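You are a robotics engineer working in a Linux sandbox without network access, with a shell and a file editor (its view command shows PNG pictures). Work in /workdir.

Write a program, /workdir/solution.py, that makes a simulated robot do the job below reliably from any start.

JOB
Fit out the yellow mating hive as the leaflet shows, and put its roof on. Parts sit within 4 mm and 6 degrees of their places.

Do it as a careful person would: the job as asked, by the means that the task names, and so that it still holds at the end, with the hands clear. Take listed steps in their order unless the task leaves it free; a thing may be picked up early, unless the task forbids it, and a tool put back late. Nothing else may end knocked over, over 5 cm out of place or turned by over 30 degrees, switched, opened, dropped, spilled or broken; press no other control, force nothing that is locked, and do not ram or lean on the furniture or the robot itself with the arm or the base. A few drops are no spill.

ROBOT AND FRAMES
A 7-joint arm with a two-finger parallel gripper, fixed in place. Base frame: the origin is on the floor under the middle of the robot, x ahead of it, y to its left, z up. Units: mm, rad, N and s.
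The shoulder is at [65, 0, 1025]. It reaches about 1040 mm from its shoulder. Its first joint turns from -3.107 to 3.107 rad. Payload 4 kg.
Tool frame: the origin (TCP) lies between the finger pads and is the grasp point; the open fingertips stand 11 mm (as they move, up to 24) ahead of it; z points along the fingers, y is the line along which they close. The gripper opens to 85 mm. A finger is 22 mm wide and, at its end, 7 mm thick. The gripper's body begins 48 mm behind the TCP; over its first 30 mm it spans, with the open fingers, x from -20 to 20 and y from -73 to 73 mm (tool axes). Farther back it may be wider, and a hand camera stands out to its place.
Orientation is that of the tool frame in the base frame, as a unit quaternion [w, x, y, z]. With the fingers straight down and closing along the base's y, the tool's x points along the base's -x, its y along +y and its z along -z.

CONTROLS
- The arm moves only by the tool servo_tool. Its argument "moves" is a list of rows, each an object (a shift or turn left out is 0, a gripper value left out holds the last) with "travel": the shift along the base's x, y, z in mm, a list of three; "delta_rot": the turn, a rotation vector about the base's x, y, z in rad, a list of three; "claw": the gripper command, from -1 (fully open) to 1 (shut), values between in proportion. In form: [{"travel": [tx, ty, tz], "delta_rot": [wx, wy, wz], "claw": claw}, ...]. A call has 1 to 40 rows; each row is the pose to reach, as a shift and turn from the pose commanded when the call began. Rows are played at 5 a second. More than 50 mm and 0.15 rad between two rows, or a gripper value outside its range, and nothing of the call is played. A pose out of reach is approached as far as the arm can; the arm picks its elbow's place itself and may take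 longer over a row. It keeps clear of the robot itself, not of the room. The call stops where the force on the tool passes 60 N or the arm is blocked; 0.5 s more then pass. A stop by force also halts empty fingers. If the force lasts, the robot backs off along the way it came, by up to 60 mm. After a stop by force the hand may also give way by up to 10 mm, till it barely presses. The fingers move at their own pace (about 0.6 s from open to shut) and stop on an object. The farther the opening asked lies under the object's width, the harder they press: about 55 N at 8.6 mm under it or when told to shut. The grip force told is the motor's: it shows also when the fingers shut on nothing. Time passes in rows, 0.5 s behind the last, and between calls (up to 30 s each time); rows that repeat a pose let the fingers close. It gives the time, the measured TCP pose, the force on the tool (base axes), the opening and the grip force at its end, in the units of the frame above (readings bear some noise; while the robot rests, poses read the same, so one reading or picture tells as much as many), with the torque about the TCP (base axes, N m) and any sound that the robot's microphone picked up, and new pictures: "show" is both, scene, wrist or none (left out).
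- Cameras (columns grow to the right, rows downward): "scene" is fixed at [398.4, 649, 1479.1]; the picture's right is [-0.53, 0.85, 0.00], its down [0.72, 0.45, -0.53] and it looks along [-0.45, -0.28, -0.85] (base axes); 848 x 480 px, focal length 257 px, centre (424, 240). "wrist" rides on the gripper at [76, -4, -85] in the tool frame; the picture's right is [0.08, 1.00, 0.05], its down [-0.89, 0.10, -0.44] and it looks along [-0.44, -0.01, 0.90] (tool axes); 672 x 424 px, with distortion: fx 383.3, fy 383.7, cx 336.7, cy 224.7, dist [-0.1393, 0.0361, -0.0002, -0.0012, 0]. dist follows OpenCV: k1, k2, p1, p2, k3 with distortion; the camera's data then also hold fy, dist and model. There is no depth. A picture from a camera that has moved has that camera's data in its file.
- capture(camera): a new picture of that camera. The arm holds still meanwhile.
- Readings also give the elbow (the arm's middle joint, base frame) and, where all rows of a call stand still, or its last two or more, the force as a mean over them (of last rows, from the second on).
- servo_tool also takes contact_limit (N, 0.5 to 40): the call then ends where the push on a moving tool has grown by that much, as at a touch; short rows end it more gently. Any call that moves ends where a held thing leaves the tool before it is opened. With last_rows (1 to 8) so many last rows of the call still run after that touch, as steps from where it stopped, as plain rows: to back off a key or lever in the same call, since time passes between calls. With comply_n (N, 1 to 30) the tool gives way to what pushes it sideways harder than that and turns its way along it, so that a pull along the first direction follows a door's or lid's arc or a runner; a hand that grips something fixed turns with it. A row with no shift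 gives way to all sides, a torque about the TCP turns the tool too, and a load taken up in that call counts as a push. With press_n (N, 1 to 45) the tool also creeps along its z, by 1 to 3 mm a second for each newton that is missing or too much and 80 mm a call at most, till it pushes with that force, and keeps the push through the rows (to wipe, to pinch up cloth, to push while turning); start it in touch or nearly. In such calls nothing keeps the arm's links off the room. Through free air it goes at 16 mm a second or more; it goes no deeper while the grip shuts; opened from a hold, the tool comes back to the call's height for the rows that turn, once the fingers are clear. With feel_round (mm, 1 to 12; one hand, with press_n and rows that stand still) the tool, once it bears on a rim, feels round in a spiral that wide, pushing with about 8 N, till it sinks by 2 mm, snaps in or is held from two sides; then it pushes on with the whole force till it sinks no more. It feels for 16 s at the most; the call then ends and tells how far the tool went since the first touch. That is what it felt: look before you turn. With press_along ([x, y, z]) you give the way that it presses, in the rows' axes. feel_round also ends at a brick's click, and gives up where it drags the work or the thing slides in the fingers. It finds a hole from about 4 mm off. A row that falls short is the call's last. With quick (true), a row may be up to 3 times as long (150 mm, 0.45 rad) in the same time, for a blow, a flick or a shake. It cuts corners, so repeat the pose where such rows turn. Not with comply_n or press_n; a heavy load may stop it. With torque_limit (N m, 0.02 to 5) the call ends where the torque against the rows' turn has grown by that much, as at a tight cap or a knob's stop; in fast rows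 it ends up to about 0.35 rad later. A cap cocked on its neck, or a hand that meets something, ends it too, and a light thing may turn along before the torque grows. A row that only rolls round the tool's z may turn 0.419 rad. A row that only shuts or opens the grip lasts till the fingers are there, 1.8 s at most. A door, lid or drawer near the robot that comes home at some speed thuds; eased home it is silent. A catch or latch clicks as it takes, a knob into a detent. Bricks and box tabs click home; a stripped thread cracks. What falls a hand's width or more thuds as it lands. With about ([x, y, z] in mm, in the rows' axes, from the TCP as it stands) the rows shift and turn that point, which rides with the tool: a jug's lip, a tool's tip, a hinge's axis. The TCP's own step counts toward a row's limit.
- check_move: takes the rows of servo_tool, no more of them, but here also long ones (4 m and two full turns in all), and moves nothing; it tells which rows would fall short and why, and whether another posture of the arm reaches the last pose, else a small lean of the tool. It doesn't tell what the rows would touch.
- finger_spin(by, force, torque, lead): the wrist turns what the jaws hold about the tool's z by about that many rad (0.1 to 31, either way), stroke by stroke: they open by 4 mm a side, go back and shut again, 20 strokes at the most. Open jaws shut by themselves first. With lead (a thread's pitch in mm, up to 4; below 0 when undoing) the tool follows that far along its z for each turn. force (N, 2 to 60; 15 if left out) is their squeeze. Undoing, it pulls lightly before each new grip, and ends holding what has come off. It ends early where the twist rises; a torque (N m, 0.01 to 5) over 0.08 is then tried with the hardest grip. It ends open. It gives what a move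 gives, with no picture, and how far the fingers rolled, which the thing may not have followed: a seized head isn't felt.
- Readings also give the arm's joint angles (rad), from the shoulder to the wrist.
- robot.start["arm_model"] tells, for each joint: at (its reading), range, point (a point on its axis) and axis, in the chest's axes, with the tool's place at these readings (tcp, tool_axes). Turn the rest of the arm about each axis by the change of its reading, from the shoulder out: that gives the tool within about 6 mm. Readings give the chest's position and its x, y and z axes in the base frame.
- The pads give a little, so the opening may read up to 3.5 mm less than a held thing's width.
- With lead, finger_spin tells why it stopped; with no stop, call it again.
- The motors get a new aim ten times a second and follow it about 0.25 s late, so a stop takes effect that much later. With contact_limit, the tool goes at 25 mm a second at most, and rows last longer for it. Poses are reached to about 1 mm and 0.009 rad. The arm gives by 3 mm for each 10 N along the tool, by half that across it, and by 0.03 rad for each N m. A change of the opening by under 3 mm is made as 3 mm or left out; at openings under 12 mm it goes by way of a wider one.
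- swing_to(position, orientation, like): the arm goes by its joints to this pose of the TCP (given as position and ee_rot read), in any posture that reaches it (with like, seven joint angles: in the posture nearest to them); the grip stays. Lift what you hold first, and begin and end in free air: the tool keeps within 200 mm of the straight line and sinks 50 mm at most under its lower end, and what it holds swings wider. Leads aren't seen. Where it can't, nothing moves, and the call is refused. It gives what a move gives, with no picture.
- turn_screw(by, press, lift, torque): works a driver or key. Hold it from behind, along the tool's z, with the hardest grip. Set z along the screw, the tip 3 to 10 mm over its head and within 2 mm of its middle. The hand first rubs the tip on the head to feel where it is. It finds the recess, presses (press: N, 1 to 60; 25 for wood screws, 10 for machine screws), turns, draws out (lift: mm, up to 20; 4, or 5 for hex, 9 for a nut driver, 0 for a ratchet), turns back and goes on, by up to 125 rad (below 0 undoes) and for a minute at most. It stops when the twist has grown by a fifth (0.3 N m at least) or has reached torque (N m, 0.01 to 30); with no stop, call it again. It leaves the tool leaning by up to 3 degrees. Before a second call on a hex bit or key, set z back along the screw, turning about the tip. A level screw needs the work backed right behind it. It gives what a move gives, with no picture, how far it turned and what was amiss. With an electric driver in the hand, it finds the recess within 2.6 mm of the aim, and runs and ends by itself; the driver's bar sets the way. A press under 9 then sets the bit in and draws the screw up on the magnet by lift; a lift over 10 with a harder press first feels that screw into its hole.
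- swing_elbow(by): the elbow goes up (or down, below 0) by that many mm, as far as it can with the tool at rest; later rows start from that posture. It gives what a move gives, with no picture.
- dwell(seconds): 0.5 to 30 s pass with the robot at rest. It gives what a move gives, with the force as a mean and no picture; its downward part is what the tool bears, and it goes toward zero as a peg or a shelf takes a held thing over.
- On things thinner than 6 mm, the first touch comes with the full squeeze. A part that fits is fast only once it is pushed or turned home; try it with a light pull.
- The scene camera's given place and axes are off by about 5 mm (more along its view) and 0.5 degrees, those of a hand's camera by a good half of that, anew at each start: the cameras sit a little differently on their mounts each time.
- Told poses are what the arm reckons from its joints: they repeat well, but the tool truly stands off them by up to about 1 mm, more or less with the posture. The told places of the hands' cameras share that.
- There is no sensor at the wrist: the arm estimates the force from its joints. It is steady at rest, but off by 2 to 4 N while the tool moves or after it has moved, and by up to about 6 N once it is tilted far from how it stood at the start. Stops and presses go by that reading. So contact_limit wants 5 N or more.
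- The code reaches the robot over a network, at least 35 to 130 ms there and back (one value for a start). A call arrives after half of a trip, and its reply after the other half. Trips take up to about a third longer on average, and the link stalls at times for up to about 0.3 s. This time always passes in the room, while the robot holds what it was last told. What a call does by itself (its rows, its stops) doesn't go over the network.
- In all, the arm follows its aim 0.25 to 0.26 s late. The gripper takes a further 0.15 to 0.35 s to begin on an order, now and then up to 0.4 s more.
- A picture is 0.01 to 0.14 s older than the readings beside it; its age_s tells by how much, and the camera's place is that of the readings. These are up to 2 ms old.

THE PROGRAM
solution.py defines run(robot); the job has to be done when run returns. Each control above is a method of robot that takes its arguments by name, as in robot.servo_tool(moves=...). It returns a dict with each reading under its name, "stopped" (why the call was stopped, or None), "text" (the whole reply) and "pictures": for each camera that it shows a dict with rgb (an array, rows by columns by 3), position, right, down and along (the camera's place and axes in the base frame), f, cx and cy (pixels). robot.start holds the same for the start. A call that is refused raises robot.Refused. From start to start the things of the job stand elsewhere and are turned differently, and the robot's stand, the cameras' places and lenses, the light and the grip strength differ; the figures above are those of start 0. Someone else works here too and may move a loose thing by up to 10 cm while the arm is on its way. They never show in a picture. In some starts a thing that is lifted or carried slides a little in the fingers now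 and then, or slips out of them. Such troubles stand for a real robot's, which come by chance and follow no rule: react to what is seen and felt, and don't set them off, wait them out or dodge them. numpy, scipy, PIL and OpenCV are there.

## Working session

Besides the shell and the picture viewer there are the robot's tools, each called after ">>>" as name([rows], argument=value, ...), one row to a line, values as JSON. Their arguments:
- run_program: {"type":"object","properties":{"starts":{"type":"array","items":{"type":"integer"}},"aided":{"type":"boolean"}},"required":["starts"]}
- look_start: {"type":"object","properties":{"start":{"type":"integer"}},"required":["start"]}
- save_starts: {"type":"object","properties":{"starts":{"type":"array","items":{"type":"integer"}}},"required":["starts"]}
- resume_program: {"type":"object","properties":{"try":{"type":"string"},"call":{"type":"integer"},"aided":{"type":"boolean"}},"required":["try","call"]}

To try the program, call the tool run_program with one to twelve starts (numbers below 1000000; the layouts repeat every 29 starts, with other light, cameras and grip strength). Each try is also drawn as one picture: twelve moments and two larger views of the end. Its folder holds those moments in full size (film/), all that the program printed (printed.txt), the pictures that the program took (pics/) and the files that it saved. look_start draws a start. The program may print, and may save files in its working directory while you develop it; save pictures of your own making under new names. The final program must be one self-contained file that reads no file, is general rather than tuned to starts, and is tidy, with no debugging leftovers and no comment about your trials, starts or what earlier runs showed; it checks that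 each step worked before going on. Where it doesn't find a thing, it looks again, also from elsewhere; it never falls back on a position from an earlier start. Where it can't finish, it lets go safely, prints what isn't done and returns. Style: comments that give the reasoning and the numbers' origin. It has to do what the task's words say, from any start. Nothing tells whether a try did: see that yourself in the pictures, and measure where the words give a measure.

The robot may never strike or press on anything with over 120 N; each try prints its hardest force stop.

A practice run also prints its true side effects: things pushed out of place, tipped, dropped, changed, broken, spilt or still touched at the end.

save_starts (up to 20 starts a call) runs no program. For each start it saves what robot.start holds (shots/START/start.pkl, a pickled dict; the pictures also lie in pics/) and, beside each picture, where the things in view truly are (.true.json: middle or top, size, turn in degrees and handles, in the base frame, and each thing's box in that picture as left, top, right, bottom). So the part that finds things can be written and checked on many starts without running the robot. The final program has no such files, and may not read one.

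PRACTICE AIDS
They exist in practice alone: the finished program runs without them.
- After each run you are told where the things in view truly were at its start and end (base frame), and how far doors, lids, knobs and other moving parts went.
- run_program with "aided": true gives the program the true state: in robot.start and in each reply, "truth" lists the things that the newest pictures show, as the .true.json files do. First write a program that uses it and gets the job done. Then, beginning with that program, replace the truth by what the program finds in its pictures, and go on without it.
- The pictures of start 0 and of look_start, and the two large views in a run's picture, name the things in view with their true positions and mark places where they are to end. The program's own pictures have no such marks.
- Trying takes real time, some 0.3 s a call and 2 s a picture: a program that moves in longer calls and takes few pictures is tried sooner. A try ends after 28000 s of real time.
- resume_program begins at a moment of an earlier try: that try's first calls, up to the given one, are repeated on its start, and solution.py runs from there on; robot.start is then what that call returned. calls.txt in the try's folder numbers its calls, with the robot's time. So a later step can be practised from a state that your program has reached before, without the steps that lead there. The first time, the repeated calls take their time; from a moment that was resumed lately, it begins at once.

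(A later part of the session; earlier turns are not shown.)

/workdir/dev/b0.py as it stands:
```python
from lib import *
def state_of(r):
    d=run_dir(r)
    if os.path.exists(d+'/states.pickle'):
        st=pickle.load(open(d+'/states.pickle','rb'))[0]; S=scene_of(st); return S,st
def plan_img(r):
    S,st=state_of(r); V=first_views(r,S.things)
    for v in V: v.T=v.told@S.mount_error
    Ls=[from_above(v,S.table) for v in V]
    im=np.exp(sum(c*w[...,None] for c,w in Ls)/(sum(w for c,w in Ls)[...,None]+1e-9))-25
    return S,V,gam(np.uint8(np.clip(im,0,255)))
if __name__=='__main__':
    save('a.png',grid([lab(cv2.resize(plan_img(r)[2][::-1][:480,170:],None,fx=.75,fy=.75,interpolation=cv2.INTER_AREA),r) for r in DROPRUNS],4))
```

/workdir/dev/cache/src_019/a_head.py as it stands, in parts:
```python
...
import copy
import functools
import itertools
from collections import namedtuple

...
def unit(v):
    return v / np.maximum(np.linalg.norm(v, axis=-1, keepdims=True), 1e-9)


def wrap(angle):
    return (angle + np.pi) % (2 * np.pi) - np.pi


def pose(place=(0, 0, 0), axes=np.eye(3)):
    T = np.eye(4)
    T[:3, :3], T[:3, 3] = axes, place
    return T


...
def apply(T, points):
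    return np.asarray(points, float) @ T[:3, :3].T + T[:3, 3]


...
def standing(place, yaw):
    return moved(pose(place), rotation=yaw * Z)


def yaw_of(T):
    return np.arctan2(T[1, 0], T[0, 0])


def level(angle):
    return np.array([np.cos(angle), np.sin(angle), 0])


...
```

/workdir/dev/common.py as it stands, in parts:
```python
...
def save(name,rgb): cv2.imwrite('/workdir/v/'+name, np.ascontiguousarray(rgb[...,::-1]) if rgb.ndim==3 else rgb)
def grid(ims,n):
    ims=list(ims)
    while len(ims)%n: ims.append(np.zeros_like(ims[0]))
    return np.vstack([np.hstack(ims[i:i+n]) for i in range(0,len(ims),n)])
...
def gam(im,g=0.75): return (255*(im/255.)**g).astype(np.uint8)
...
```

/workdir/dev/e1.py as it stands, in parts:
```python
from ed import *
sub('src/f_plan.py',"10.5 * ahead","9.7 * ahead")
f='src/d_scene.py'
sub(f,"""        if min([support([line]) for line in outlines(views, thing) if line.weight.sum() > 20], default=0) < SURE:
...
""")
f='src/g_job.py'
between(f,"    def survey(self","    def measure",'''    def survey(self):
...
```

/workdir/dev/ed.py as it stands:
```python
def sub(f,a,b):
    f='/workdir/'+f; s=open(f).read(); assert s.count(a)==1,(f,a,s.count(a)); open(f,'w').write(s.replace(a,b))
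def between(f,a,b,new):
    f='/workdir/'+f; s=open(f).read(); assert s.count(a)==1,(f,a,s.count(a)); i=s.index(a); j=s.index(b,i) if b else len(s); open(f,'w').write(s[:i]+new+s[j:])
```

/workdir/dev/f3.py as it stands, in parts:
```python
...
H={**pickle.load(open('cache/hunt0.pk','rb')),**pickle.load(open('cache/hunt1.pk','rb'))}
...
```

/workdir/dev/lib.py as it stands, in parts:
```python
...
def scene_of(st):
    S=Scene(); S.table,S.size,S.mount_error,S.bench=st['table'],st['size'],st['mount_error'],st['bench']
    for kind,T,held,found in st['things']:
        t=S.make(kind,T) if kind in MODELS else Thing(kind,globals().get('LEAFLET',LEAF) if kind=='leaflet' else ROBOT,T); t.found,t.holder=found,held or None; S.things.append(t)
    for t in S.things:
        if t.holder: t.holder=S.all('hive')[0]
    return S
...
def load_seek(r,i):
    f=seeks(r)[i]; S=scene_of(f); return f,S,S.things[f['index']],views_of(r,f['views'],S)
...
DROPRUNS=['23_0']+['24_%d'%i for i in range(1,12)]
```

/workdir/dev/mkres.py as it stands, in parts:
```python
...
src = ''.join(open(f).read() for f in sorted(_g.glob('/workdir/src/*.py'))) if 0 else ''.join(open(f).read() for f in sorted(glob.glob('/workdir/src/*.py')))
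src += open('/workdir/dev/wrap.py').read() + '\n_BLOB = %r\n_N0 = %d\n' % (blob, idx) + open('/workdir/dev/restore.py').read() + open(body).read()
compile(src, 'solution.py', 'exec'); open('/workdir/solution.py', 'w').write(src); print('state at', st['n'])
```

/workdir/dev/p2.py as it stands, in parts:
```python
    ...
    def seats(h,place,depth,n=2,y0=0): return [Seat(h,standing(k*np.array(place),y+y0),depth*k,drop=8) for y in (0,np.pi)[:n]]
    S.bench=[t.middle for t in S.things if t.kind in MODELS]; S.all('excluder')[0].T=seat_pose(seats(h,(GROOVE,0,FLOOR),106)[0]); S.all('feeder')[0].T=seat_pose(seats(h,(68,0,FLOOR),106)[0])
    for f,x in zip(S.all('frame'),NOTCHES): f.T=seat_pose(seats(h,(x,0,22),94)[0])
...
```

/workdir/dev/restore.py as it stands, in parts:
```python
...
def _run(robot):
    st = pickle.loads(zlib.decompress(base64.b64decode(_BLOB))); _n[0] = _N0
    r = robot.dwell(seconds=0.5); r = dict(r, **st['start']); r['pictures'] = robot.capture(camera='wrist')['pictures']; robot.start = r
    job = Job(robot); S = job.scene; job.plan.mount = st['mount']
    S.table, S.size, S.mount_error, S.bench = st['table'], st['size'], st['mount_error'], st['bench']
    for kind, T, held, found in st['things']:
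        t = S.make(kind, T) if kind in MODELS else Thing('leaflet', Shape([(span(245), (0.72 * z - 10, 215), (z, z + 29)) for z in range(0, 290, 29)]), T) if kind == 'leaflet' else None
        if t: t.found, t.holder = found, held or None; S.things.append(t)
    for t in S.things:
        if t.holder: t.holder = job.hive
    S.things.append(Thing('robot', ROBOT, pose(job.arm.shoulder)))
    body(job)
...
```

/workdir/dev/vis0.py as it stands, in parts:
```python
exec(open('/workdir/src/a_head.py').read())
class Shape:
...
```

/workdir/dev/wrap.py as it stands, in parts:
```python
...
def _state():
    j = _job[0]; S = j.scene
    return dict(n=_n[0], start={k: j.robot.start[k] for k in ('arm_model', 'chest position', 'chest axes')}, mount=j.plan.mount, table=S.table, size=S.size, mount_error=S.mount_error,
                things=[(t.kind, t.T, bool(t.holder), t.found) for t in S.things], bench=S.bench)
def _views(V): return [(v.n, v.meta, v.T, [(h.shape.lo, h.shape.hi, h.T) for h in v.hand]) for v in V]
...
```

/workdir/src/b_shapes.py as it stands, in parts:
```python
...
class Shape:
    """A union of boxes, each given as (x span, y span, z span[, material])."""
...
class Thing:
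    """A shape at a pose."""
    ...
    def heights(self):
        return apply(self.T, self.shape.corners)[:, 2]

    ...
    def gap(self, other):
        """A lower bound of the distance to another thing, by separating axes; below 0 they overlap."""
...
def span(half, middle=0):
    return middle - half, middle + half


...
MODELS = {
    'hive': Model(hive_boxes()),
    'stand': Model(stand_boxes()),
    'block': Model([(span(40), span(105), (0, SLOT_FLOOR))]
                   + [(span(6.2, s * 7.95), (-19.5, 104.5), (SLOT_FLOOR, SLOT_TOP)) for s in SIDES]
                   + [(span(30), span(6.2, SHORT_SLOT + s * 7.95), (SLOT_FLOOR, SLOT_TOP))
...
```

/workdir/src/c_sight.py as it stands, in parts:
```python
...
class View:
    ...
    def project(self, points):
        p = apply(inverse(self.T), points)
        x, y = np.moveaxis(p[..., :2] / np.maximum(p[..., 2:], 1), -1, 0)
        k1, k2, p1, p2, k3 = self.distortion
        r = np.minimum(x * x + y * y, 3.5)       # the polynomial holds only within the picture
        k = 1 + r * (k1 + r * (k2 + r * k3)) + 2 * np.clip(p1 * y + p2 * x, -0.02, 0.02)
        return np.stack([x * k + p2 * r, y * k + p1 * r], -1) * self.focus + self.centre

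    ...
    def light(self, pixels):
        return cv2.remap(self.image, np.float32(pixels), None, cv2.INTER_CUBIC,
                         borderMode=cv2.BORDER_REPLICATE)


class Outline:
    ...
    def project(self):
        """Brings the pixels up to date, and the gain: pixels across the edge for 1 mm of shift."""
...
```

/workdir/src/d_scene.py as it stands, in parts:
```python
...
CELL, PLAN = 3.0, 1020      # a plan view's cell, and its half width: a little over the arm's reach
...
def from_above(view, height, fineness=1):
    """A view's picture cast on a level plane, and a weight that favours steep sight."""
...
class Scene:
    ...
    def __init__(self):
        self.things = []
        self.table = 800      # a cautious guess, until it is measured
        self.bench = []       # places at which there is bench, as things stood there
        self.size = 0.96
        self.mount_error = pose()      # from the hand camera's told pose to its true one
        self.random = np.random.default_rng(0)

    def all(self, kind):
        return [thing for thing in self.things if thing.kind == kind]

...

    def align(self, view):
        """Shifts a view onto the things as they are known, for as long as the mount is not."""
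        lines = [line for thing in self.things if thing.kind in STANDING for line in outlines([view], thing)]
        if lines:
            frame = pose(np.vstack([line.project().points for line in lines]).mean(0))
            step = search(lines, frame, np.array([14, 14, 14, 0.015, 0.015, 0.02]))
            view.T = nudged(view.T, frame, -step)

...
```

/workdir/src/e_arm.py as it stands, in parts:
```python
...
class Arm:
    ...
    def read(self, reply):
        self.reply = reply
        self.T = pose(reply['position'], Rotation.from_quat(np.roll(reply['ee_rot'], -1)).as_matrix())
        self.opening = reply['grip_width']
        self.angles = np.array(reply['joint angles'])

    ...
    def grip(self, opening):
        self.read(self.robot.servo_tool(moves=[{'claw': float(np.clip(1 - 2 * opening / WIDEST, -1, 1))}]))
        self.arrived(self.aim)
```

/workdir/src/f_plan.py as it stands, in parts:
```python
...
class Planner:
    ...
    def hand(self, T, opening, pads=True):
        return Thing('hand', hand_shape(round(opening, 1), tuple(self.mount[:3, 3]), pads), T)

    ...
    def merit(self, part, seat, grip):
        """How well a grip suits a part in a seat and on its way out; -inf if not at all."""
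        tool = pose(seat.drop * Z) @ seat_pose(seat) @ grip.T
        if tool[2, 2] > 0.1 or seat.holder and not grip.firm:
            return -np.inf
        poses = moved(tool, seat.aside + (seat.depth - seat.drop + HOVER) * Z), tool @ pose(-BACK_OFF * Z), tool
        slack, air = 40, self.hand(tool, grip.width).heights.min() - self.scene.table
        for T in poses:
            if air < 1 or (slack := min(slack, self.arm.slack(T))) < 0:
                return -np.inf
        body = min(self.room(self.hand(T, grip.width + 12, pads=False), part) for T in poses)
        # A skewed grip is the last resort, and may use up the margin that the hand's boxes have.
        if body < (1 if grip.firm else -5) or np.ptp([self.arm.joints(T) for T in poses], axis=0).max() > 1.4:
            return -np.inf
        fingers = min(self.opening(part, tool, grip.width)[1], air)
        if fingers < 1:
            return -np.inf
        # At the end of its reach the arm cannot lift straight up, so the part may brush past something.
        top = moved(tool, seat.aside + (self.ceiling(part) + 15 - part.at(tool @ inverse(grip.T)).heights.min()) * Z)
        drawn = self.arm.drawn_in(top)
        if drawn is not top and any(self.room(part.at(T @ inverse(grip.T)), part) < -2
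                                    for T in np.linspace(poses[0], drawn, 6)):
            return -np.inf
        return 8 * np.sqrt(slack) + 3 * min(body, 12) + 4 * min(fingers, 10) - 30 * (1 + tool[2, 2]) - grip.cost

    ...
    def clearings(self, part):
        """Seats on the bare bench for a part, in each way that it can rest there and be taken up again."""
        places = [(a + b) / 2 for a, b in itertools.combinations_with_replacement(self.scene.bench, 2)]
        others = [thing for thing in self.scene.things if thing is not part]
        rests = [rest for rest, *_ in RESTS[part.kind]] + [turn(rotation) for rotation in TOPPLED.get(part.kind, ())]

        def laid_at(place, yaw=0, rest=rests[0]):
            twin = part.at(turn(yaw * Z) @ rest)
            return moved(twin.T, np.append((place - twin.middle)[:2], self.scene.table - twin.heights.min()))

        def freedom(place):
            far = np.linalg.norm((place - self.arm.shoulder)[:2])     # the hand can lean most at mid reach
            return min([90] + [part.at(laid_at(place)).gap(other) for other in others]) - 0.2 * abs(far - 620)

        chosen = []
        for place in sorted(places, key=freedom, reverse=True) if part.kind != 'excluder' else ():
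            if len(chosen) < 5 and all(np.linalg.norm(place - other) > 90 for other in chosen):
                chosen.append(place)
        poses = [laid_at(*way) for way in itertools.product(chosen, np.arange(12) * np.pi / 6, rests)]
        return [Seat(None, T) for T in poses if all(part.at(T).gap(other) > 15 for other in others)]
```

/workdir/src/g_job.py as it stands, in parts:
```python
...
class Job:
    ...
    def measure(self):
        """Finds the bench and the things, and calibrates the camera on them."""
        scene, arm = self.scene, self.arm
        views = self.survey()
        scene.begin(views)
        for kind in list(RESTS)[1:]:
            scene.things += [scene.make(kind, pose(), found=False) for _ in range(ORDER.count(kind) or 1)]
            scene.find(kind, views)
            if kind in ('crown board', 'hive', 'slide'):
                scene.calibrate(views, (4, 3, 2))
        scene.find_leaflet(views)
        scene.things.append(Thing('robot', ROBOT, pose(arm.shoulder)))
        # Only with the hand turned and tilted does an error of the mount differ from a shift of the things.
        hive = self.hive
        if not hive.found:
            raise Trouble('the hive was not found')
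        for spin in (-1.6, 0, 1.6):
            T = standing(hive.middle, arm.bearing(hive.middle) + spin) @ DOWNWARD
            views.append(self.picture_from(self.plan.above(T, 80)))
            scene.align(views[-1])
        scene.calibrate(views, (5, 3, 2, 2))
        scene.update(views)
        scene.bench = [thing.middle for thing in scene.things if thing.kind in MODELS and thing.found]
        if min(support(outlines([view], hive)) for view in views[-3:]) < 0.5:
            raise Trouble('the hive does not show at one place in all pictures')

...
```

View /workdir/v/a.png

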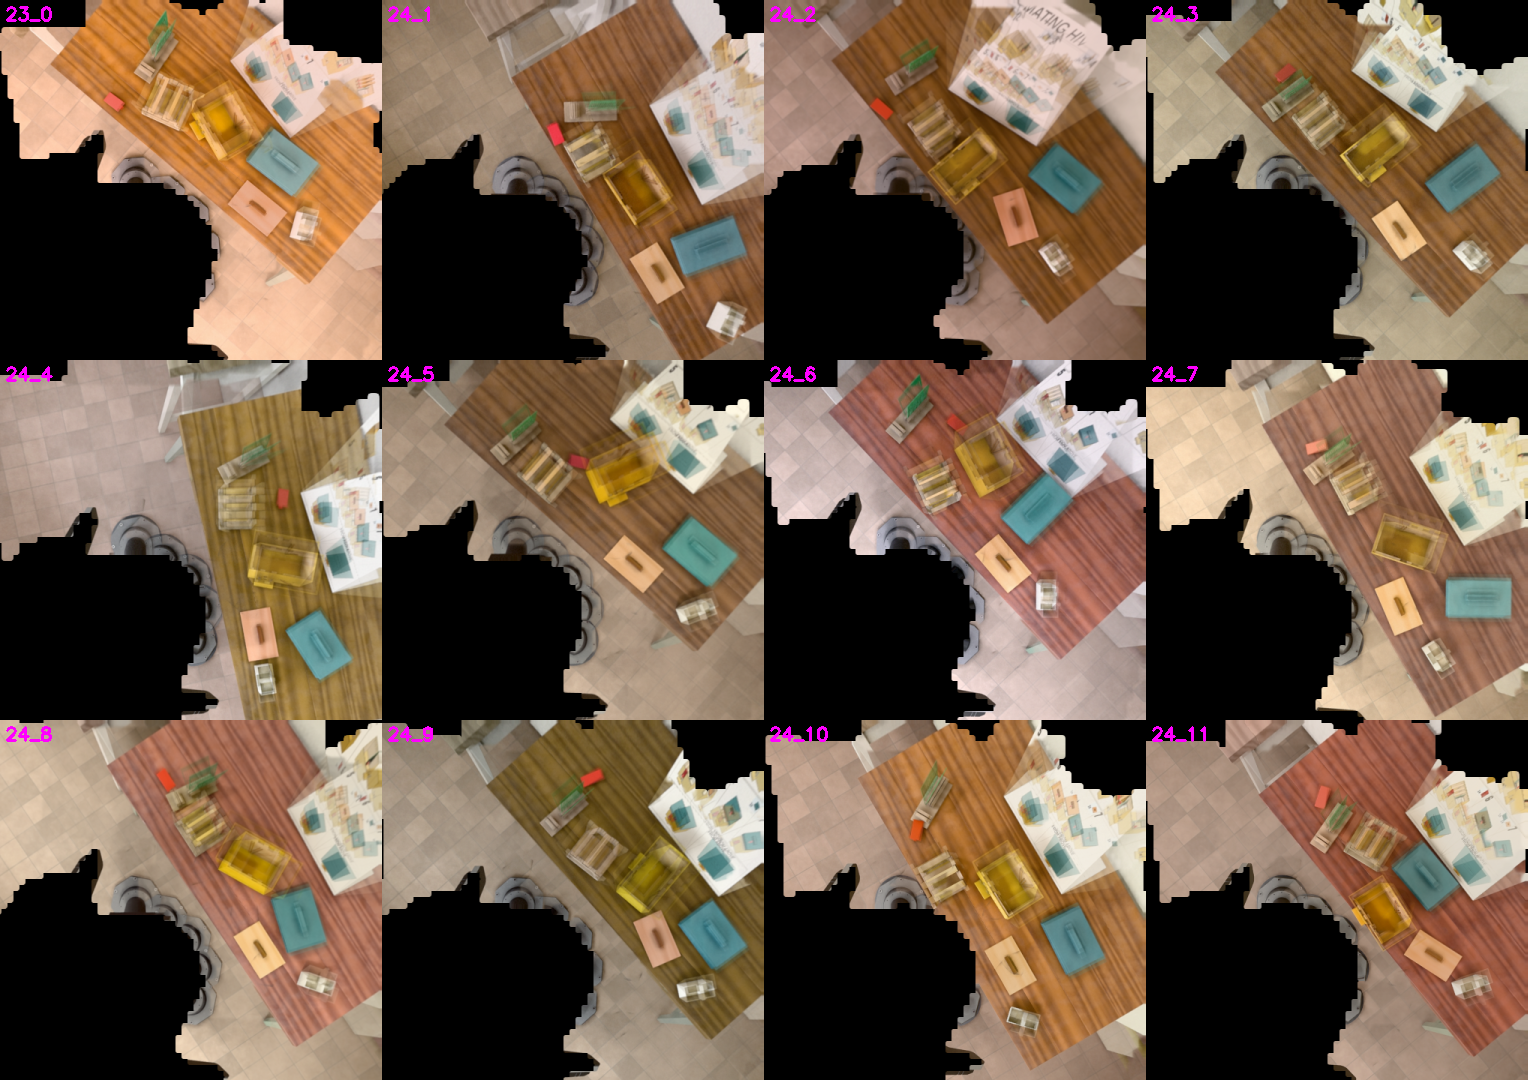

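```bash
cd /workdir/dev && cat > /tmp/e3.py <<'E'
import sys; sys.path.insert(0,'/workdir/dev')
from ed import *
sub('src/a_head.py','import functools\n','import functools\nimport heapq\n')
f='src/d_scene.py'
sub(f,'''        self.bench = []       # places at which there is bench, as things stood there
''','''        self.bench = self.places = None      # the bench as a box, and where things stood on it at first
''')
sub(f,'''    def align(self, view):''','''    def find_bench(self, views):
        """Finds the bench's front edge and its ends, as the lines beyond the things along most of
        which the colour changes."""
        self.places = places = np.array([thing.middle for thing in self.loose if thing.found])
        layers = [from_above(view, self.table) for view in views]
        colours = sum(c * w[..., None] for c, w in layers) / sum(w[..., None] + 1e-9 for _, w in layers)

        def edge(angle):
            outward, along = level(angle), level(angle + np.pi / 2)
            offsets = max(places @ outward) + np.arange(0, 350, CELL)
            points = offsets[:, None, None] * outward + np.linspace(*np.sort(places @ along)[[0, -1], None] * along, 40)
            strips = cv2.remap(colours, np.float32((points[..., :2] + PLAN) / CELL), None, cv2.INTER_LINEAR)
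            change = np.linalg.norm(np.median(strips[2:] - strips[:-2], axis=1), axis=1)
            first = np.argmax(change >= min(change.max(), 0.3))      # other furniture may lie beyond
            return change[first:first + 3].max(), offsets[first + 1 + change[first:first + 3].argmax()]

        angle = max(np.arange(0.75 * np.pi, 1.5 * np.pi, 0.003), key=edge)
        left, front, right = (edge(angle + quarter * np.pi / 2)[1] for quarter in (-1, 0, 1))
        box = (front - PLAN, front + 4), (-left, right), (-self.table, 0)      # the edge is known to 4 mm
        self.bench = Thing('bench', Shape([box]), standing(self.table * Z, angle))

    def align(self, view):''')
f='src/g_job.py'
sub(f,'''        scene.bench = [thing.middle for thing in scene.things if thing.kind in MODELS and thing.found]
''','''        scene.find_bench(views)
''')
f='src/f_plan.py'
sub(f,'self.scene.bench, 2)','self.scene.places, 2)')
sub(f,"self.hand(tool, grip.width).heights.min() - self.scene.table","self.hand(tool, grip.width).gap(self.scene.bench)")
sub('dev/wrap.py',"bench=S.bench)","places=S.places, bench=(S.bench.shape.lo, S.bench.shape.hi, S.bench.T))")
sub('dev/lib.py',"S.table,S.size,S.mount_error,S.bench=st['table'],st['size'],st['mount_error'],st['bench']","""S.table,S.size,S.mount_error=st['table'],st['size'],st['mount_error']
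    if 'places' in st: S.places=st['places']; lo,hi,T=st['bench']; S.bench=Thing('bench',Shape([list(zip(lo[0],hi[0]))]),T)""")
sub('dev/restore.py',"S.table, S.size, S.mount_error, S.bench = st['table'], st['size'], st['mount_error'], st['bench']","S.table, S.size, S.mount_error, S.places = st['table'], st['size'], st['mount_error'], st['places']; lo, hi, T = st['bench']; S.bench = Thing('bench', Shape([list(zip(lo[0], hi[0]))]), T)")
sub('dev/p2.py',"S.bench=[t.middle for t in S.things if t.kind in MODELS]","S.places=[t.middle for t in S.things if t.kind in MODELS]; S.bench=Thing('bench',Shape([(span(2000),span(2000),(0,S.table))]),pose())")
E
python /tmp/e3.py; cat > b1.py <<'E'
from b0 import *
import time
out={}; ims=[]
for r in DROPRUNS:
    S,V,im=plan_img(r); t0=time.time(); S.find_bench(V); b=S.bench; out[r]=(S.places,b.shape.lo,b.shape.hi,b.T)
    print(r,'%.1fs'%(time.time()-t0),np.degrees(yaw_of(b.T)).round(1),b.shape.hi[0,0].round(),(b.shape.hi-b.shape.lo)[0,1].round(),end='; ')
pickle.dump(out,open('cache/bench.pk','wb'))
from f3 import *
for r in ('24_4','24_10','24_9','24_3'):
    f,S,t,V=load_seek(r,1); t.T=H[r,1][f['index']][1]; k=S.size
    g=np.dstack(np.meshgrid(np.arange(-60,60,.5),np.arange(-4,101,.5))); x=1.5*np.sign(t.T[2,0])
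    ims.append(gam(np.uint8(np.clip(np.median([v.light(v.project(apply(t.T,k*np.dstack([x+0*g[...,0],g])))) for v in V],0),0,255))))
save('a.png',grid(ims,4))
E
OMP_NUM_THREADS=1 python b1.py
```

```text
23_0 0.3s -130.1 -376.0 1357.0; 24_1 0.3s -148.9 -368.0 1355.0; 24_2 0.3s -140.8 -301.0 1360.0; 24_3 0.3s -136.0 -329.0 1355.0; 24_4 0.3s -167.8 -366.0 1358.0; 24_5 0.3s -131.8 -387.0 1358.0; 24_6 0.3s -136.6 -366.0 1356.0; 24_7 0.3s -149.2 -343.0 1359.0; 24_8 0.3s -146.1 -392.0 1360.0; 24_9 0.3s -138.4 -425.0 1106.0; 24_10 0.3s -151.8 -334.0 1355.0; 24_11 0.3s -140.8 -404.0 1357.0; 
```

View /workdir/v/a.png

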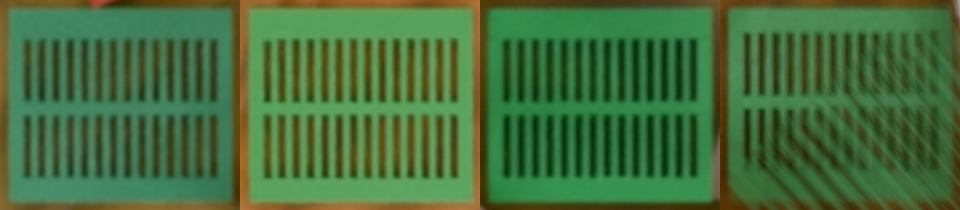

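```bash
cd /workdir/dev && cat > /tmp/e4.py <<'E'
import sys; sys.path.insert(0,'/workdir/dev')
from ed import *
f='src/d_scene.py'
sub(f,'''            points = offsets[:, None, None] * outward + np.linspace(*np.sort(places @ along)[[0, -1], None] * along, 40)
''','''            stretch = np.sort(np.vstack([places, self.all('leaflet')[0].middle]) @ along)
            points = offsets[:, None, None] * outward + np.linspace(stretch[0] * along, stretch[-1] * along, 40)
''')
E
python /tmp/e4.py; python - <<'E'
s=open('b1.py').read()
s=s.replace("('24_4','24_10','24_9','24_3')","('24_5','24_2','24_7','24_11')").replace("x=1.5*np.sign(t.T[2,0])","x=0; V=[max(V,key=lambda v:abs(unit(v.T[:3,3]-t.middle)@t.T[:3,0]))]; print(r,t.T[2,2])")
open('b1.py','w').write(s)
E
OMP_NUM_THREADS=1 python b1.py
```

```text
23_0 0.3s -130.1 -376.0 1354.0; 24_1 0.3s -148.9 -368.0 1355.0; 24_2 0.3s -140.8 -301.0 1360.0; 24_3 0.3s -136.0 -329.0 1355.0; 24_4 0.3s -167.8 -366.0 1358.0; 24_5 0.3s -131.8 -387.0 1115.0; 24_6 0.3s -136.6 -366.0 1164.0; 24_7 0.3s -149.2 -343.0 1356.0; 24_8 0.4s -146.1 -392.0 1195.0; 24_9 0.4s -138.4 -425.0 1178.0; 24_10 0.3s -151.8 -334.0 1352.0; 24_11 0.3s -140.8 -404.0 1357.0; 24_5 0.9995477599495987
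24_2 -0.9999529318191732
24_7 0.5400952201648213
24_11 0.18718606516437525
```

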